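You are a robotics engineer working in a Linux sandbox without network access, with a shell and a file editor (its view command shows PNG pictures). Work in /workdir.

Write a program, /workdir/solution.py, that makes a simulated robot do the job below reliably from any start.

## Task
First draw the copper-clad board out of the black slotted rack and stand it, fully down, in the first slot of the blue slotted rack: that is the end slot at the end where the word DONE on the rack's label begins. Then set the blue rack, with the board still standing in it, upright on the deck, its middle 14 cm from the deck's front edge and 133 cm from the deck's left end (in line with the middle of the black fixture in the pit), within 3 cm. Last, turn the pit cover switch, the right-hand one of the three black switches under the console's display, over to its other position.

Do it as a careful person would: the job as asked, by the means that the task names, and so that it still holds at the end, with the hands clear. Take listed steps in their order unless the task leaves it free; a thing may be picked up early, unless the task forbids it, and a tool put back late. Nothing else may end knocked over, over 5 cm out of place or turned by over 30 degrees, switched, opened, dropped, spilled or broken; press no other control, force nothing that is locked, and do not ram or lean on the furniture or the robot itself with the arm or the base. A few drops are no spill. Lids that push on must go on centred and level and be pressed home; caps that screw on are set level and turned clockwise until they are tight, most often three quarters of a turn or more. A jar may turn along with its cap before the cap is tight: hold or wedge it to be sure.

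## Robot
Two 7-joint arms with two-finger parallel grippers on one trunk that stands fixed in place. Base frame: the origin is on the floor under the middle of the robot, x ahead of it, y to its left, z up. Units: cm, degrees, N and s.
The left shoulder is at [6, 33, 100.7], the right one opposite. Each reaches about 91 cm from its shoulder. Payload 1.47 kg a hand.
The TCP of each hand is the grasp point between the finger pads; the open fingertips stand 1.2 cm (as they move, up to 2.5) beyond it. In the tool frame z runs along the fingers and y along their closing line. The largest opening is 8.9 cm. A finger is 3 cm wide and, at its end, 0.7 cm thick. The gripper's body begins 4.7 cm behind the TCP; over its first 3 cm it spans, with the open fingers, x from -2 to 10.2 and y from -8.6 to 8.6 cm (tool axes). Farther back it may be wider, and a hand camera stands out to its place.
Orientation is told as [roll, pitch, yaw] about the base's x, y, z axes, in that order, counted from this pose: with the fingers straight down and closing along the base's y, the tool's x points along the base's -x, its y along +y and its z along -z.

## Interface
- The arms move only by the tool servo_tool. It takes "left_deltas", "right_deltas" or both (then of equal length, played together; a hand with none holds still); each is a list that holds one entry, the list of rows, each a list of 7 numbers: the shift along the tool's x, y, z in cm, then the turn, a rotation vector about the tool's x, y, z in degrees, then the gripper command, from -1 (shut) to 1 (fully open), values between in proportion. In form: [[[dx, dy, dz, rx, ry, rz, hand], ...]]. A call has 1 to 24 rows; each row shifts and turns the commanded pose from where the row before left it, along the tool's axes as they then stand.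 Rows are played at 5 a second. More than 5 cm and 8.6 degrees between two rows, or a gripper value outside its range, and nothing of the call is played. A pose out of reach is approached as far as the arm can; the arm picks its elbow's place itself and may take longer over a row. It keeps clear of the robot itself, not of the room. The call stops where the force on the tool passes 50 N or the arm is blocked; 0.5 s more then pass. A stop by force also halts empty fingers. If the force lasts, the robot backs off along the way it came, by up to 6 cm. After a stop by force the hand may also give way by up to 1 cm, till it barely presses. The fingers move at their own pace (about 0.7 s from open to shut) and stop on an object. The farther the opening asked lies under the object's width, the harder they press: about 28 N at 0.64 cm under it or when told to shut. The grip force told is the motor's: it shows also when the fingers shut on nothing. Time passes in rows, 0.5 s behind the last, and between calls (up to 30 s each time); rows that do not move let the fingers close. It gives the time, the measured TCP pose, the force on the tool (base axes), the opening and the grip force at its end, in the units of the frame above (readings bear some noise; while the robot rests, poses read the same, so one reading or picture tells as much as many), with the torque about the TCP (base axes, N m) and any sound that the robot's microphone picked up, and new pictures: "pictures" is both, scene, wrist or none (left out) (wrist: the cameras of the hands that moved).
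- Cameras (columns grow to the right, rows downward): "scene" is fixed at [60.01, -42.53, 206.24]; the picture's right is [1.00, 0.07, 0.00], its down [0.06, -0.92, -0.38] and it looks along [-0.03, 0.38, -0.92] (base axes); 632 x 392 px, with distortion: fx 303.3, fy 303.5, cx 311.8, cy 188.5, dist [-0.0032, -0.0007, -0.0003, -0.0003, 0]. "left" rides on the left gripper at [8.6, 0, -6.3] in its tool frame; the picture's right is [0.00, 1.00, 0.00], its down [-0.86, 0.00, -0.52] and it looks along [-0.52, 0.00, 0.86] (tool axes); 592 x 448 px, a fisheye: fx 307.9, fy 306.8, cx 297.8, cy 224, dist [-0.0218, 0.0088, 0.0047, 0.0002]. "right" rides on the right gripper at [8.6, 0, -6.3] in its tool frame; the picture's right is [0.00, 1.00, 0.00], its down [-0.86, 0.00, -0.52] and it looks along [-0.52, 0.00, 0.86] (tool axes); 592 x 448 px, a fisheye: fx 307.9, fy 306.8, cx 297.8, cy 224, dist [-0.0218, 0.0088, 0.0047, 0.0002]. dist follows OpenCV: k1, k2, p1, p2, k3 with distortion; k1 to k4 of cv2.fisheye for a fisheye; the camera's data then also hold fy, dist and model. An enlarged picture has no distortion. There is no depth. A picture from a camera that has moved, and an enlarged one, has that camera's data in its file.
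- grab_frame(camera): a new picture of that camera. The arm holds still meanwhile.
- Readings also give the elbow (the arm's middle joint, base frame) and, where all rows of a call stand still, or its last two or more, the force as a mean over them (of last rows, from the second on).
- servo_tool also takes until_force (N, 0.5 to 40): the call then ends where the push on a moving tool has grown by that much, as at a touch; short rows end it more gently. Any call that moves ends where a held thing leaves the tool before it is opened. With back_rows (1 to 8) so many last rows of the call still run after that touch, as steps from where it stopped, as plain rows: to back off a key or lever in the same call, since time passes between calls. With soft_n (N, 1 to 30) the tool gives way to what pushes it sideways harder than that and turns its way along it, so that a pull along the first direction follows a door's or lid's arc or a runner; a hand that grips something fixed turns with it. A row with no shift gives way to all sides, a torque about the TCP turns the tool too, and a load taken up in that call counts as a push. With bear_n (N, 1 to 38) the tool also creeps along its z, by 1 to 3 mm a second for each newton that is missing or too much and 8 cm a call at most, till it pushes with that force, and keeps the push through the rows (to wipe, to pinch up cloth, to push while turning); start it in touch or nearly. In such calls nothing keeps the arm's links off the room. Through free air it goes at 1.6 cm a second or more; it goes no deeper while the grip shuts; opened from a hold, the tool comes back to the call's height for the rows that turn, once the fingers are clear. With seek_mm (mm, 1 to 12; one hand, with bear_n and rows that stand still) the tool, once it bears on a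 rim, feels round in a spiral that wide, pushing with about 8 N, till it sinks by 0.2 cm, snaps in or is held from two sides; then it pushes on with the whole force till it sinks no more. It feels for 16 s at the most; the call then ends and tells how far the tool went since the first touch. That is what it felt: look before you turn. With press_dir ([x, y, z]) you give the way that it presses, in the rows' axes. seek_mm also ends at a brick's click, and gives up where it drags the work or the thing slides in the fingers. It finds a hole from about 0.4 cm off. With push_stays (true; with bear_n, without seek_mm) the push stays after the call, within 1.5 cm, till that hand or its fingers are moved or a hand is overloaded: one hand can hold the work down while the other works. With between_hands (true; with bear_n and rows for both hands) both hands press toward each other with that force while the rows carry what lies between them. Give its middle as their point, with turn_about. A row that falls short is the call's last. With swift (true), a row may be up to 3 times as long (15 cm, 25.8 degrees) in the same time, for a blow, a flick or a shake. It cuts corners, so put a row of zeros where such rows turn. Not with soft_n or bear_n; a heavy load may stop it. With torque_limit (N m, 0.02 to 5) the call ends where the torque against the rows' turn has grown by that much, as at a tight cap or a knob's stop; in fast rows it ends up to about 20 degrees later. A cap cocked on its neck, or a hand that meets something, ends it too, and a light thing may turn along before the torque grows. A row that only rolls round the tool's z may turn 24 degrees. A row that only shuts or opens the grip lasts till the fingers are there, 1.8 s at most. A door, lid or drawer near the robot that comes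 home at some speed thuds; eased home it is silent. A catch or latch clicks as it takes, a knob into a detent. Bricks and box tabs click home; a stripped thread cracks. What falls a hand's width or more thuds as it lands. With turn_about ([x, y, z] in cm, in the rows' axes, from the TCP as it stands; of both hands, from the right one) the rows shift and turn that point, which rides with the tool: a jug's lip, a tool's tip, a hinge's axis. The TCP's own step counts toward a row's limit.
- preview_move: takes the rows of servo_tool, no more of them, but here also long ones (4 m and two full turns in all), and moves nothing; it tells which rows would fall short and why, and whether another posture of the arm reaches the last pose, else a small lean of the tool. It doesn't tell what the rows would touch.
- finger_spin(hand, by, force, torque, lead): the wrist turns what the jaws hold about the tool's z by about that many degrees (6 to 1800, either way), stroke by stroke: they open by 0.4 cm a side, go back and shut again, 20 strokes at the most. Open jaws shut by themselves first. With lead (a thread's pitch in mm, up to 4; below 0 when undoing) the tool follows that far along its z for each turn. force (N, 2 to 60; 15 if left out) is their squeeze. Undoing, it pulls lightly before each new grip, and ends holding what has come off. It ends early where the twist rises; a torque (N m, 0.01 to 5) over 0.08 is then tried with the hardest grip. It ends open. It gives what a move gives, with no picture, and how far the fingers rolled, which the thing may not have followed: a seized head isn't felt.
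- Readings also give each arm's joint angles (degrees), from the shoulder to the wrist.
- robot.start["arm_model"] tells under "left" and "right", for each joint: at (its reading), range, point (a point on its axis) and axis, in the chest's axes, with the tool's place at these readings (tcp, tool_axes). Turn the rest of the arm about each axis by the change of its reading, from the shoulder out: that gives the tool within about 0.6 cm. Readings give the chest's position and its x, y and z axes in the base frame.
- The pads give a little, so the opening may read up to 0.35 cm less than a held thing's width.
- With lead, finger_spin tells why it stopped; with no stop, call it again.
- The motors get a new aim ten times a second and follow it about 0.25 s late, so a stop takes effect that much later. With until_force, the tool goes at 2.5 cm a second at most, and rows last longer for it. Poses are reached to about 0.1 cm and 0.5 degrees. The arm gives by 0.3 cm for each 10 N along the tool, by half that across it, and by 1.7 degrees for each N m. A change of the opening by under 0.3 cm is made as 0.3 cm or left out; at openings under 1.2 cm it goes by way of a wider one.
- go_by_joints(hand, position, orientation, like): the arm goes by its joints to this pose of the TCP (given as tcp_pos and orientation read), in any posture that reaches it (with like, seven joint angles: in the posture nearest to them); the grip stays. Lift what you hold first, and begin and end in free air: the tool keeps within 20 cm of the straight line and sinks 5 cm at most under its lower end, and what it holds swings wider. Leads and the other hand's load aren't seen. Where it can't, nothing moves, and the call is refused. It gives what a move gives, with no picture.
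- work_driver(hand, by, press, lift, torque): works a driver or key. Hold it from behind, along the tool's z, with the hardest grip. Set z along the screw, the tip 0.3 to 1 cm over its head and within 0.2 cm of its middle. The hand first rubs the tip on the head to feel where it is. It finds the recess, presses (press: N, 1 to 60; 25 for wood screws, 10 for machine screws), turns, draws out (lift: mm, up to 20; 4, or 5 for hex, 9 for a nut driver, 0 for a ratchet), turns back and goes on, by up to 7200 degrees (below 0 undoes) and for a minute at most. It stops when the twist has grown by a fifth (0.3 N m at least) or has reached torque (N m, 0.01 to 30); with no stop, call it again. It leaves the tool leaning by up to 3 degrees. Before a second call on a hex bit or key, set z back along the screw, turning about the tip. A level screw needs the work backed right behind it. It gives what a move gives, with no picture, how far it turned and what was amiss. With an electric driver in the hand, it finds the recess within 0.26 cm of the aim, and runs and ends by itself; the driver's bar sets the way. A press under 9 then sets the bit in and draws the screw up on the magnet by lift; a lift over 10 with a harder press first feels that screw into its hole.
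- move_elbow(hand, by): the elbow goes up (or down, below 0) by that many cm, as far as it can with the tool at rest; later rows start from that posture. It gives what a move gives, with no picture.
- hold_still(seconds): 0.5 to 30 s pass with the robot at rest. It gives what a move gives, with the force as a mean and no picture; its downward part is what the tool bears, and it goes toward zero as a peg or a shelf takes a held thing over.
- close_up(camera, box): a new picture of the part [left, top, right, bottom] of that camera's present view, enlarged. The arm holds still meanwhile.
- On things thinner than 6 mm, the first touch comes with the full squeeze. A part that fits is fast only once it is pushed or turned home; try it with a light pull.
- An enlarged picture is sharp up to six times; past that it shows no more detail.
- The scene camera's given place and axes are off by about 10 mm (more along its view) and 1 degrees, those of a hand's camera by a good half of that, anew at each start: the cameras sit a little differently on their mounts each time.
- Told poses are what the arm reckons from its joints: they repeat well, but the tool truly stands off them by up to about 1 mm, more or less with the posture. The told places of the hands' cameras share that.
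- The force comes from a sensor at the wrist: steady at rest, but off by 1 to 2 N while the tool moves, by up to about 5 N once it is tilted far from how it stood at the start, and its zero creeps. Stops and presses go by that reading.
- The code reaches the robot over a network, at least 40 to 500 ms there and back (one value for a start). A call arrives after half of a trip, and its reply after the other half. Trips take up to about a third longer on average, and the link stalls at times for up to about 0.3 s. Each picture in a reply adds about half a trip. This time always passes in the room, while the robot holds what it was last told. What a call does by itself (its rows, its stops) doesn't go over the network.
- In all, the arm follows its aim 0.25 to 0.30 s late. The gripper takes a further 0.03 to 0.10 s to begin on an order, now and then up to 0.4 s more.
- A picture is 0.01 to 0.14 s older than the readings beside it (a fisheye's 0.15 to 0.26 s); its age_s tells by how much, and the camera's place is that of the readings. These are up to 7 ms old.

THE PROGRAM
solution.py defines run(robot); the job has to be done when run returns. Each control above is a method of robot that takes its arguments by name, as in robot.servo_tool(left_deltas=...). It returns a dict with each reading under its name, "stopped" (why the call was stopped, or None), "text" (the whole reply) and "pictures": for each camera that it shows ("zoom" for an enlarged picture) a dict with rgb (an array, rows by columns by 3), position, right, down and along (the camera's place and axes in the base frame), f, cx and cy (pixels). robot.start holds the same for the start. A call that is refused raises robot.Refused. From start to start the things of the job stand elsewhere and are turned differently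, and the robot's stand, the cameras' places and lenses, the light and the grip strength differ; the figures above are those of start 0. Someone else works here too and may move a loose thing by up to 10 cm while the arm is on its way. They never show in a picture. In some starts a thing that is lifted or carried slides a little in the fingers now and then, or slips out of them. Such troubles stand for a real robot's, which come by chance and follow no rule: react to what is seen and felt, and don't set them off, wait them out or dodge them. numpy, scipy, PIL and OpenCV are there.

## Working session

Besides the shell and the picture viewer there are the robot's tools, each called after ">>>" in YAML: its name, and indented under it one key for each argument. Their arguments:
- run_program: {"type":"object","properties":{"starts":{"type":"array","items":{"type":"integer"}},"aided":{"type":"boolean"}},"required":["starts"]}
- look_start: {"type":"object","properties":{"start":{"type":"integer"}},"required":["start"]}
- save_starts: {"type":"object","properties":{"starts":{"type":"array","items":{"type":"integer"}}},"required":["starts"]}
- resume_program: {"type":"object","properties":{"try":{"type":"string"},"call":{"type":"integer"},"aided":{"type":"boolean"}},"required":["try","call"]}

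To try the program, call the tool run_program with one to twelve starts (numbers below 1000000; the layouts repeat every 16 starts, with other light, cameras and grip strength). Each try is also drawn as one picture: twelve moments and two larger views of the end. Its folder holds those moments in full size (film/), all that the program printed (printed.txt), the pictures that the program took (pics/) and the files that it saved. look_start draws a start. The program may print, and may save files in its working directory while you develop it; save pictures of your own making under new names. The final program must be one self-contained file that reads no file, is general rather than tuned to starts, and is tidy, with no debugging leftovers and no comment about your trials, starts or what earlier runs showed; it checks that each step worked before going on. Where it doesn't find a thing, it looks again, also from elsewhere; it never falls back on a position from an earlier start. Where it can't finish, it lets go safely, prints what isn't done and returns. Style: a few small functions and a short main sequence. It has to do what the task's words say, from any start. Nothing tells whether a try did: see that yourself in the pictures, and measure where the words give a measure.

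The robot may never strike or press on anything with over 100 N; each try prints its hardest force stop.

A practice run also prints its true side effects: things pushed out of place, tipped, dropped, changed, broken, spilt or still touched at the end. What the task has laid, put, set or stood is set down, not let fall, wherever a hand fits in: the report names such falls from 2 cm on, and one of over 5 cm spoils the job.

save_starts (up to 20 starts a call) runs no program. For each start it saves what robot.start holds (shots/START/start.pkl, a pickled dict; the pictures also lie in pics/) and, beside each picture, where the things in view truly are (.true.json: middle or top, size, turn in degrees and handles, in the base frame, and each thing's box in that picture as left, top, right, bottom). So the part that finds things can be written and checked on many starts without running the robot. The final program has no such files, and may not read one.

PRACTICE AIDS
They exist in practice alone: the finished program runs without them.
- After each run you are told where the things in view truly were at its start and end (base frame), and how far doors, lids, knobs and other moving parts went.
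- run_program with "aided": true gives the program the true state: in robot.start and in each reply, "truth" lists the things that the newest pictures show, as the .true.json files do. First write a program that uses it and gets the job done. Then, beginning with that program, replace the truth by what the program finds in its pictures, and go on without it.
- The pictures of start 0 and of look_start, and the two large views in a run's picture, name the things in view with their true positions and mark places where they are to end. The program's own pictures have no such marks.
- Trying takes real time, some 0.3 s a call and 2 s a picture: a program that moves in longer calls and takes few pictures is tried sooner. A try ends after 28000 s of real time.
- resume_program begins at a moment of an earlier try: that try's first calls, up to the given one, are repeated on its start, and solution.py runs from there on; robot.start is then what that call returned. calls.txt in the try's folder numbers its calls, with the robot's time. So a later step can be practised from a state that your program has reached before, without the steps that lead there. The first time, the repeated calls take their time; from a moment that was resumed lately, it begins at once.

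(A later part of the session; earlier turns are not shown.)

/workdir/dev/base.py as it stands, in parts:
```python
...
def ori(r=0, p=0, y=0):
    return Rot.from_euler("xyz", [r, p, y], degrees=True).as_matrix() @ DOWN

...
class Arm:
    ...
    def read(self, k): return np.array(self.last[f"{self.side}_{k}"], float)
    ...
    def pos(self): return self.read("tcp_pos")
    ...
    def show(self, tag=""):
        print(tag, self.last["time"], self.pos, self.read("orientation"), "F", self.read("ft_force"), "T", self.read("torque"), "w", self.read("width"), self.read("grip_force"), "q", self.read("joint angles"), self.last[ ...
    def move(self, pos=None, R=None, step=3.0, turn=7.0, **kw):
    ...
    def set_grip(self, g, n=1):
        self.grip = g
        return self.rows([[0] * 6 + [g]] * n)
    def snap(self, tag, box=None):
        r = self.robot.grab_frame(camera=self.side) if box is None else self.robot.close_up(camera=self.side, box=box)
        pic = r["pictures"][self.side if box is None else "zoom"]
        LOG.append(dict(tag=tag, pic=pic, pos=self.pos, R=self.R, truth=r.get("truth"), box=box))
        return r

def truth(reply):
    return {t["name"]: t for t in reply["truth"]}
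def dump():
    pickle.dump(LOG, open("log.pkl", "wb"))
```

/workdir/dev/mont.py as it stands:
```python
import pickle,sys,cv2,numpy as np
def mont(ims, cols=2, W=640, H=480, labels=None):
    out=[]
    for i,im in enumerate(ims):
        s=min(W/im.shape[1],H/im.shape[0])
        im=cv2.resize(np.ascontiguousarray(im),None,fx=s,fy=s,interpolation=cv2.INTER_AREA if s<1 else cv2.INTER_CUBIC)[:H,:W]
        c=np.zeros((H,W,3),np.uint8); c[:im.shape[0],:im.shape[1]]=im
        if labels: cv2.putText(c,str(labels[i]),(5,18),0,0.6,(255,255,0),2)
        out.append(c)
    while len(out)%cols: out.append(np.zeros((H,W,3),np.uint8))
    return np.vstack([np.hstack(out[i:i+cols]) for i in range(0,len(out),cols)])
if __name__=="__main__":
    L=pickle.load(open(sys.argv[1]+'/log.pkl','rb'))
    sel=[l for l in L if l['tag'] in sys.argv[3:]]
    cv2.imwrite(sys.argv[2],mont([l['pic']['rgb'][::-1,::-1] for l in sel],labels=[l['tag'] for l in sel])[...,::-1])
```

```bash
cd /workdir; for r in 003_start0 003_start10; do grep -v "^right_\|^left_\|^chest" runs/$r/printed.txt | sed 's/  */ /g; s/ q \[[^]]*\]//' | cut -c1-170 | sed '/presw/,$d'; echo; done; python3 dev/mont.py runs/003_start10 /tmp/a.png top rack board over side rlift
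```

```text
start [([65.0, 23.6, 93.7], -90.0, 89), ([60.5, -7.3, 89.0], -90.0, 0)]
R 5.2 [ 45.01 -42.04 117.96] [20. -0.1 89.9] F [-0.1 0.2 0.2] T [-0.04 -0.02 0.01] w 8.87 0.0 None
L 8.2 [ 60.44 4.63 112.96] [ -0.2 29.7 179.8] F [ 0.5 0.1 -0.4] T [-0.02 0.04 -0.02] w 8.87 0.2 None
top [([65.0, 23.6, 93.7], -90.0, 89), ([60.5, -7.3, 89.0], -90.0, 0), ([65.0, 16.0, 89.0], -90.0, 0)]
 10.5 [ 56.6 -7.32 103.08] [ 0. 30.3 -179.9] F [ 0.4 0.3 -0.6] T [-0.04 -0.01 -0.02] w 8.87 0.1 None
rack [([65.0, 23.6, 93.7], -90.0, 89), ([60.5, -7.3, 89.0], -90.0, 0), ([65.0, 16.0, 89.0], -90.0, 0)]
 13.7 [ 63.02 16.69 111.62] [ 0. 30.3 -179.9] F [ 0.5 0.5 -0.4] T [-0.06 0.02 -0.05] w 8.87 0.1 None
board [([65.0, 23.6, 93.7], -90.0, 89), ([60.5, -7.3, 89.0], -90.0, 0), ([65.0, 16.0, 89.0], -90.0, 0)]
 15.6 [ 65.04 23.58 105.68] [ 0.2 29.8 -180. ] F [ 0.3 -0.1 0.1] T [0.01 0.03 0.01] w 2.68 0.1 None
pre [([65.0, 23.6, 93.7], -90.0, 89), ([60.5, -7.3, 89.0], -90.0, 0), ([65.0, 16.0, 89.0], -90.0, 0)]
 18.4 [65.01 23.62 99.22] [-1.000e-01 3.010e+01 1.799e+02] F [ 0.3 0.6 -0.1] T [-0.07 0.02 -0.04] w 2.68 0.1 None
grip 19.7 [64.98 23.56 99.18] [ 0. 30.1 179.8] F [ 0.4 -0.7 -0.3] T [-0.06 0.03 -0.09] w 0.13 23.8 None
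lift 22.3 [ 64.95 23.59 105.68] [-1.000e-01 3.000e+01 1.799e+02] F [ 0.5 0.1 -1.7] T [-0.03 0.02 -0.03] w 0.13 24.0 None
lift [([64.9, 23.7, 97.5], -71.0, 90), ([60.5, -7.3, 89.0], -90.0, 0), ([65.0, 16.1, 89.0], -90.0, 0)]
over 25.5 [ 60.61 0.32 105.68] [ -0.9 30. -179.9] F [-0.1 3.1 -1. ] T [0.39 0.08 0.05] w 0.29 25.2 None
R 28.3 [ 55.66 -33.05 112.94] [23.5 0. 90.1] F [-0.2 0.2 0.4] T [-0.03 -0.04 0.01] w 8.87 0.1 None
over [([60.7, 1.2, 97.5], 89.0, 97), ([58.8, -22.6, 89.0], -88.0, 0), ([61.1, -5.5, 89.0], -88.0, 0)]
tap 0 34.2 [ 58.75 -15.97 107.19] [ -0.2 30. 179.8] F [0.8 0.1 0.4] T [-0.04 0.14 -0.02] w 0.13 24.5 stopped in row 6 (left hand): the force on the tool changed by as muc
tap 0.08 38.3 [ 58.74 -15.94 107.17] [ -0.2 29.8 179.8] F [ 0.9 0.2 -0.1] T [-0.05 0.1 -0.02] w 0.13 24.1 stopped in row 7 (left hand): the force on the tool changed by a
tap -0.08 42.7 [ 58.73 -15.97 107.18] [ 1.000e-01 2.990e+01 -1.798e+02] F [0.8 0.1 0.1] T [-0.05 0.13 -0.01] w 0.13 23.9 stopped in row 6 (left hand): the force on the to
tap 0.16 46.7 [ 58.64 -15.83 107.19] [1.000e-01 3.000e+01 1.797e+02] F [ 0.6 0.2 -0.9] T [-0.03 0.07 -0.03] w 0.13 23.5 stopped in row 5 (left hand): the force on the too
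tap -0.16 50.8 [ 58.71 -16.15 107.16] [ 1.000e-01 2.990e+01 -1.798e+02] F [0.9 0.3 0. ] T [-0.04 0.11 -0.03] w 0.13 24.0 stopped in row 6 (left hand): the force on the to
tap 0.24 55.7 [ 58.77 -15.72 107.18] [1.000e-01 2.990e+01 1.797e+02] F [ 1. 0.2 -0.1] T [-0.06 0.08 -0.02] w 0.13 23.7 stopped in row 6 (left hand): the force on the tool
tap -0.24 59.7 [ 58.75 -16.25 107.17] [ 0.2 29.8 -179.7] F [ 1. -0.1 -0.1] T [-0.08 0.09 0. ] w 0.13 24.0 stopped in row 7 (left hand): the force on the tool changed by a
down 61.1 [ 58.72 -16.23 107.17] [ 0.2 30. -179.7] F [0.1 0.2 0.7] T [ 0.02 0.22 -0.02] w 0.13 23.8 stopped in row 3 (left hand): the force on the tool changed by as much
down [([58.8, -16.2, 98.9], -89.0, 90), ([58.5, -29.9, 89.0], -87.0, 0), ([60.7, -12.7, 89.0], -87.0, 0)]
 64.5 [ 58.6 -16.2 114.11] [1.000e-01 3.010e+01 1.796e+02] F [ 0.6 0.4 -0.3] T [-0.05 0.05 -0.03] w 2.2 0.0 None
released [([58.8, -8.6, 92.1], -90.0, 0), ([58.5, -29.9, 89.0], -87.0, 0), ([60.7, -12.7, 89.0], -87.0, 0)]
 71.7 [ 50.21 -29.86 98.94] [-0.1 -0.2 90.1] F [ 0. 0.2 -0.1] T [-0.04 -0.01 0. ] w 6.68 0.2 None
 73.9 [ 49.94 -29.89 89.76] [ 0.1 0.4 90.1] F [ 0.3 -0.1 0.3] T [0. 0.04 0.01] w 6.68 0.0 None
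rgrip 76.2 [ 49.89 -29.92 89.77] [ 0. 0.3 90. ] F [ 0.5 -0.1 0.1] T [-0.13 0.01 -0.01] w 3.47 27.7 None
rgrip [([58.8, -8.6, 92.1], -90.0, 0), ([58.5, -30.3, 89.0], -90.0, 0), ([60.7, -12.7, 89.0], -87.0, 0)]
rlift 79.2 [ 49.9 -29.91 91.24] [ 0.5 -0.2 89.8] F [ 0. 0.2 -5.5] T [-0.01 0.46 0.01] w 3.47 28.3 None
rlift [([58.8, -8.6, 92.1], -90.0, 0), ([58.5, -30.3, 90.4], -90.0, 1), ([60.7, -12.7, 89.0], -87.0, 0)]
carried 81.5 [ 47.56 -33.05 91.43] [-0.5 0.1 90.2] F [ 0.2 0.7 -0.6] T [ 0.19 -0.17 0.03] w 3.47 28.0 None
carried [([58.8, -8.6, 92.1], -90.0, 0), ([56.1, -32.8, 89.0], -90.0, 0), ([60.7, -12.7, 89.0], -87.0, 0)]
set 83.5 [ 47.72 -33.01 91.44] [-0.5 0.1 90.2] F [-11.5 -2.1 30. ] T [-0.09 0.35 0.06] w 3.47 28.3 None
rset [([58.8, -8.6, 92.1], -90.0, 0), ([56.3, -32.8, 89.0], -90.0, 0), ([60.7, -12.7, 89.0], -87.0, 0)]

start [([60.0, 18.6, 93.7], -90.0, 89), ([55.7, -19.7, 89.0], -90.0, 0)]
R 5.0 [ 44.97 -42.04 117.98] [20.1 0. 89.9] F [0.2 0.2 0. ] T [-0.02 0.03 0.01] w 8.87 0.1 None
L 9.6 [ 55.69 -7.7 112.97] [ -0.3 29.9 180. ] F [0.8 0.4 0.5] T [-0.04 0.15 -0.01] w 8.87 0.1 None
top [([60.0, 18.6, 93.7], -90.0, 89), ([55.7, -19.7, 89.0], -90.0, 0), ([60.0, 11.0, 89.0], -90.0, 0)]
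 11.7 [ 51.66 -19.72 103.02] [ 0.3 30. -179.9] F [1. 0.1 0.5] T [0. 0.19 0.01] w 8.87 0.0 None
rack [([60.0, 18.6, 93.7], -90.0, 89), ([55.7, -19.7, 89.0], -90.0, 0), ([60.0, 11.0, 89.0], -90.0, 0)]
 14.9 [ 58.08 11.61 111.68] [ 0. 30.2 179.8] F [1.1 0.3 0.6] T [-0.03 0.19 0. ] w 8.87 0.0 None
board [([60.0, 18.6, 93.7], -90.0, 89), ([55.7, -19.7, 89.0], -90.0, 0), ([60.0, 11.0, 89.0], -90.0, 0)]
 16.4 [ 59.94 18.62 105.74] [ 0.3 30. 180. ] F [0.7 0.2 0.9] T [0. 0.18 0.01] w 2.69 0.1 None
pre [([60.0, 18.6, 93.7], -90.0, 89), ([55.7, -19.7, 89.0], -90.0, 0), ([60.0, 11.0, 89.0], -90.0, 0)]
 19.0 [59.93 18.65 99.14] [-1.000e-01 3.000e+01 1.799e+02] F [1. 0.1 0.8] T [0. 0.2 0.02] w 2.69 0.0 None
grip 20.2 [59.94 18.6 99.17] [ 0. 30. 179.9] F [ 0.9 -0.7 1.2] T [-0.05 0.19 0.04] w 0.14 23.7 None
lift 22.6 [ 59.99 18.65 105.77] [-1.000e-01 3.000e+01 1.798e+02] F [ 0.8 0.2 -0.9] T [-0.02 0.16 0. ] w 0.14 23.5 None
lift [([60.1, 18.6, 100.3], -107.0, 90), ([55.7, -19.7, 89.0], -90.0, 0), ([60.0, 11.0, 89.0], -90.0, 0)]
over 26.5 [ 55.85 -12.28 105.74] [ -0.2 30.1 179.9] F [1.3 0.5 0. ] T [-0.05 0.3 -0.01] w 0.14 24.1 None
R 28.4 [ 55.72 -41.63 111.11] [24.7 0. 90. ] F [ 0.3 -0.2 -0.1] T [ 0.05 0.05 -0.02] w 8.87 0.0 None
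over [([55.9, -12.3, 100.0], -4.0, 90), ([55.7, -19.7, 89.0], -90.0, 0), ([60.0, 11.0, 89.0], -90.0, 0)]
tap 0 33.2 [ 55.68 -12.19 103.6 ] [ 0.4 29.8 -179.8] F [ 0.9 0.2 -0.9] T [-0.01 0.18 0.01] w 0.14 24.0 None
down 37.0 [ 55.68 -12.21 99.49] [ -0.3 29.9 179.8] F [ 0.9 -0.1 0. ] T [0.03 0.27 0.03] w 0.14 23.7 stopped in row 16 (left hand): the force on the tool changed by as muc
down [([55.7, -12.2, 93.7], 24.0, 90), ([55.7, -19.7, 89.0], -90.0, 0), ([60.0, 11.0, 89.0], -90.0, 0)]
 39.3 [ 55.58 -12.17 107.4 ] [ 0. 30. 179.9] F [1.4 0.3 0.4] T [-0.02 0.25 0. ] w 2.21 0.0 None
released [([55.7, -12.3, 93.7], 90.0, 91), ([55.7, -19.7, 89.0], -90.0, 0), ([60.0, 11.0, 89.0], -90.0, 0)]
 45.3 [ 47.18 -19.7 98.92] [ 0.2 -0.2 90.1] F [ 0.4 -0.4 0.3] T [0.08 0.06 0. ] w 6.66 0.1 None
 47.3 [ 47.27 -19.72 89.69] [-0.1 0.2 89.7] F [ 0.6 -0.9 0.7] T [ 0.13 0.08 -0.02] w 6.66 0.0 q [ 1.470e+01 -1.700e+00 3.300e+00 1.312e+02 -1.000e-01 5.040e+01
 1.083e+02] None
rgrip 48.9 [ 47.23 -19.65 89.67] [-0.2 0.2 89.8] F [-1.9 0.1 0.6] T [-0.07 -0.12 -0.12] w 3.54 27.6 None
rgrip [([55.8, -12.4, 93.7], 90.0, 91), ([55.8, -19.7, 89.0], -90.0, 0), ([60.0, 11.0, 89.0], -90.0, 0)]
rlift 51.8 [ 47.24 -19.69 91.12] [ 0. -0.1 90.2] F [ 0.2 -0.2 -6.6] T [-0.06 0.61 0. ] w 3.47 27.5 None
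rlift [([55.9, -12.4, 95.1], 114.0, 91), ([55.8, -19.7, 90.4], -90.0, 1), ([60.0, 11.0, 89.0], -90.0, 0)]
carried 55.3 [ 42.41 -38.04 91.24] [ 0.2 0.3 89.5] F [ 0.4 0.1 -6.7] T [-0.09 0.65 0. ] w 3.54 27.8 None
carried [([51.3, -30.7, 94.3], -172.0, 90), ([51.0, -38.2, 89.8], -91.0, 2), ([60.0, 11.0, 89.0], -90.0, 0)]
set 57.1 [ 42.55 -38. 90.31] [-0.6 -0.9 90.2] F [-4.3 -0.9 6.8] T [0.36 0.62 0.1 ] w 3.47 27.3 None
rset [([51.3, -30.7, 93.7], 90.0, 92), ([51.2, -38.0, 89.0], -90.0, 0), ([60.0, 11.0, 89.0], -90.0, 0)]
```

View /workdir/runs/003_start0/film.png

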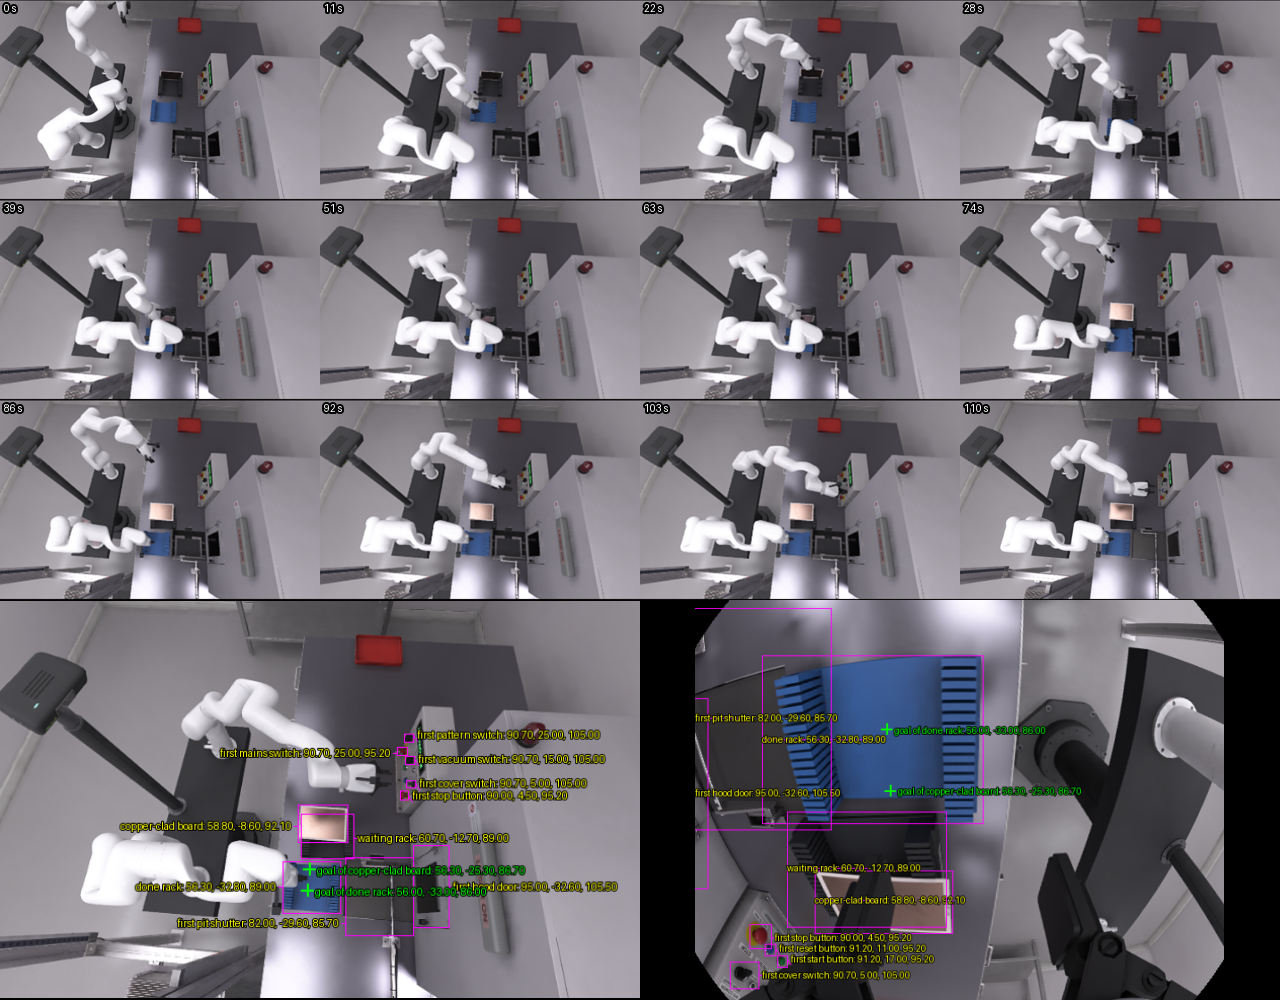

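View /tmp/a.png

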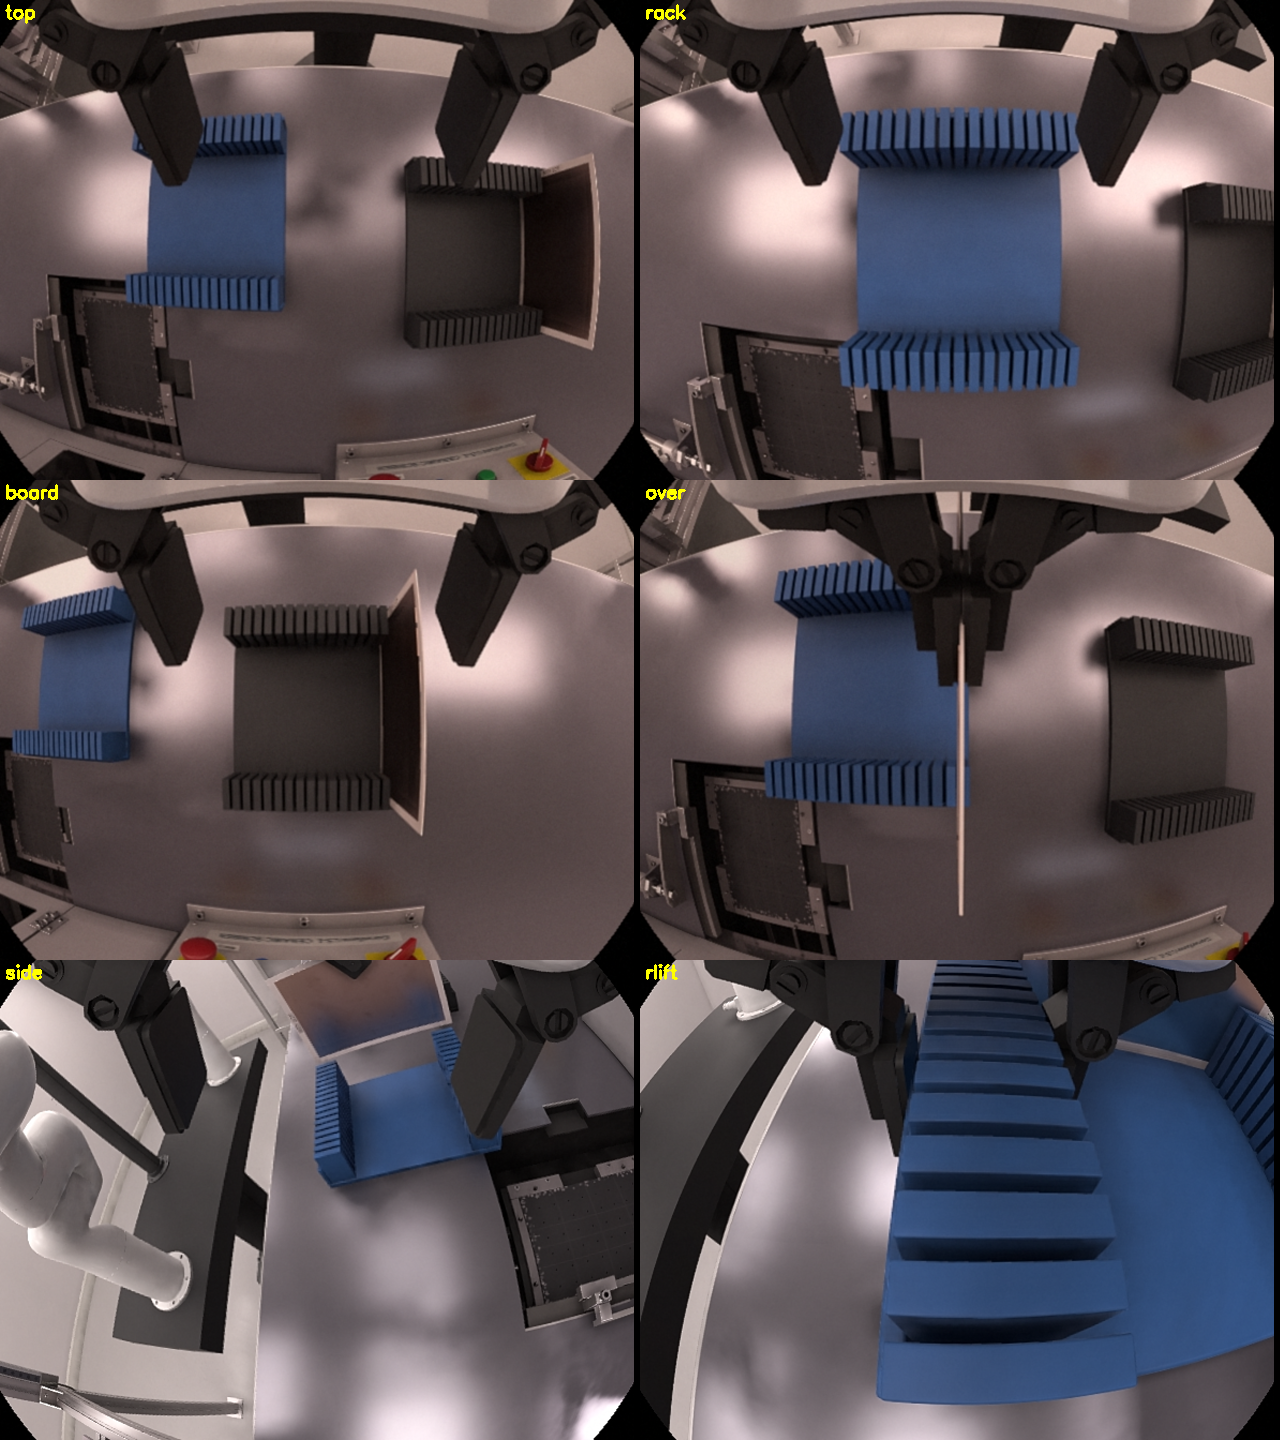

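```bash
cd /workdir; cat > dev/e3.py <<'EOF'
np.set_printoptions(precision=2, suppress=True, linewidth=250)
def spin(ax, a): return Rot.from_euler(ax, a, degrees=True).as_matrix()
def run(robot):
    import sys, io
    out = sys.stdout; sys.stdout = open("full.txt", "w")
    L, R = Arm(robot, "left"), Arm(robot, "right")
    T = truth(robot.start); notes = []
    def upd(r, tag):
        if r.get("truth"):
            for n, t in truth(r).items():
                if n in T and "rack" in n and "centre" in t and np.linalg.norm(np.array(t["centre"]) - T[n]["centre"]) > 0.25 and not tag.startswith("r"):
                    notes.append(f"{tag}: {n} {T[n]['centre']} -> {t['centre']} {t['yaw']}")
            T.update(truth(r))
        print(tag, [(T[n]["centre"], T[n]["yaw"], T[n]["tilt"], T[n]["foot_top_z"]) for n in ("copper-clad board", "done rack", "waiting rack") if n in T])
        return np.array(T["copper-clad board"]["centre"]), np.array(T["done rack"]["centre"])
    rel = {}
    def slid(A, k, tag):
        A.show(tag)
        d = upd(A.last, tag)[k] - A.pos
        if k in rel and np.linalg.norm(d - rel[k]) > 0.22: notes.append(f"{tag} t={A.last['time']}: slid {d - rel[k]} {T[('copper-clad board', 'done rack')[k]]['foot_top_z']}")
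        rel[k] = d
    board, rack = upd(robot.start, "start"); sw = np.array(T["first cover switch"]["pivot"])
    CAM = np.array([8.6, 0, -6.3])
    try:
        R.last = robot.go_by_joints(hand="right", position=[40, -40, 118], orientation=[0, -10, 90], like=[-10, -10, 0, 90, 0, 90, 90]); R.show("R")
        F = ori(0, 25, 180)
        L.last = robot.go_by_joints(hand="left", position=list(rack + [0, 6, 33] - F @ CAM), orientation=[0, 25, 180], like=[30, 10, 0, 95, -15, 55, 35]); L.show("L")
        board, rack = upd(L.snap("c0"), "c0")
        for i, (o, Q) in enumerate([([0, 1, 22], F), ([0, 3, 25], ori(0, 25, 145)), ([-9, 8, 26], ori(0, 40, 165)), ([-2, 10, 24], spin("x", -15) @ ori(0, 25, 195))]):
            L.move(rack + o - Q @ CAM, Q); L.show(); board, rack = upd(L.snap(f"c{i+1}"), f"c{i+1}")
        L.move([rack[0] - 2, rack[1] + 28, 116], F); L.show(); board, rack = upd(L.snap("mid"), "mid")
        L.move([rack[0] - 15, 68, 118], F, step=4.5); L.show(); board, rack = upd(L.snap("corner"), "corner")
        L.move(board + [-4, -7.5, 16], F, step=4.5); L.show(); board, rack = upd(L.snap("board"), "board")
        O = ori(0, -35, 90)
        R.move(rack + [0, -23, 24] - O @ CAM, O); R.show("R"); board, rack = upd(R.snap("obs0"), "obs0")
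        L.grip = -0.4
        for _ in range(3):
            b0 = board
            L.move(board + [0, 0, 12], F); L.show(); board, rack = upd(L.snap("pre"), "pre")
            if np.linalg.norm(b0 - board) < 0.3: break
        L.move(board + [0, -0.1, 4.4], F, step=0.5, until_force=4); L.show()
        L.set_grip(-1); slid(L, 0, "grip")
        for i in range(12):
            b, _ = upd(L.last, "")
            if b[2] > 100.2: break
            L.move(L.pos + [0, 0, min(2.3, 100.6 - b[2])], F, step=0.6); slid(L, 0, f"lift{i}")
            if L.read("width") < 0.06: notes.append("LOST"); return
        R.snap("obs1")
        slot = rack + [0, 7.5, 0]
        p = L.pos; q = np.array([slot[0], slot[1], p[2]])
        for i in range(1, 5):
            s = L.move(p + (q - p) * i / 4, F, step=0.5, until_force=2.5); slid(L, 0, f"carry{i}")
            if s: notes.append(s[:90])
            if L.read("width") < 0.06: notes.append("LOST"); return
        b, rack = upd(L.snap("over"), "over"); R.snap("obs2"); slot = rack + [0, 7.5, 0]
        for dy in (0, .08, -.08, .16, -.16, .24, -.24):
            b, rack = upd(L.last, "tap"); slot = rack + [0, 7.5, 0]
            aim = L.pos + slot - b; aim[2] = L.pos[2] + 99.4 - b[2]
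            L.move(aim + [0, dy, 0], F); L.move(aim + [0, dy, 0], F)
            s = L.move(aim + [0, dy, -1.6], F, step=0.15, until_force=2.5); slid(L, 0, f"tap {dy}")
            if not s: break
        notes.append(f"dy {dy}")
        s = L.move(aim + [0, dy, -6.3], F, step=0.3, until_force=4); slid(L, 0, "down"); R.snap("obs3"); L.snap("down")
        L.set_grip(-0.5); L.move(L.pos + [0, 0, 9], F); L.show()
        L.grip = 1
        L.move(rack + [-4, 12, 22], F); b, rack = upd(L.snap("free"), "free")
        H = lambda a, lean: spin("x", a) @ ori(0, 90 - lean, 180)
        L.move([sw[0] - 30, 16, 116], H(0, 20)); L.show("con1"); upd(L.snap("con1"), "con1")
        G = ori(0, 0, 90)
        R.grip = 0.5
        for _ in range(3):
            r0 = rack
            R.move(rack + [-8.5, 0, 8], G); R.show(); b, rack = upd(R.snap("rpre"), "prer")
            if np.linalg.norm(r0 - rack) < 0.3: break
        R.move(rack + [-8.5, 0.5, 0.7], G, step=0.5, until_force=5); R.show()
        R.set_grip(-1); slid(R, 1, "rgrip")
        p = R.pos + [0, 0, 1.6]
        R.move(p, G, step=0.4); slid(R, 1, "rlift")
        goal = sw + [-36, -38, 0]; q = np.array([goal[0] - 8.5, goal[1], p[2]])
        for i in range(1, 4):
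            R.move(p + (q - p) * i / 3, G, step=1.2); slid(R, 1, f"rcarry{i}")
        R.move(q - [0, 0, 2], G, step=0.2, until_force=8); R.show("set")
        R.set_grip(0.5); R.move(R.pos + [0, 0, 8], G); R.grip = 1; R.move([goal[0], goal[1] - 3, 110], G); upd(R.snap("rset"), "rset")
        L.move(sw + [-18, 7, 2], H(0, 17)); L.show("con2"); L.snap("con2")
        L.move(sw + [-12, 0, 1], H(-30, 17)); L.show("con3"); L.snap("con3"); L.snap("con3z", [240, 110, 360, 230])
    finally:
        dump(); sys.stdout.close(); sys.stdout = out
        print("\n".join(notes))
EOF
cat dev/base.py dev/e3.py > solution.py
```

```text
(no output)
```

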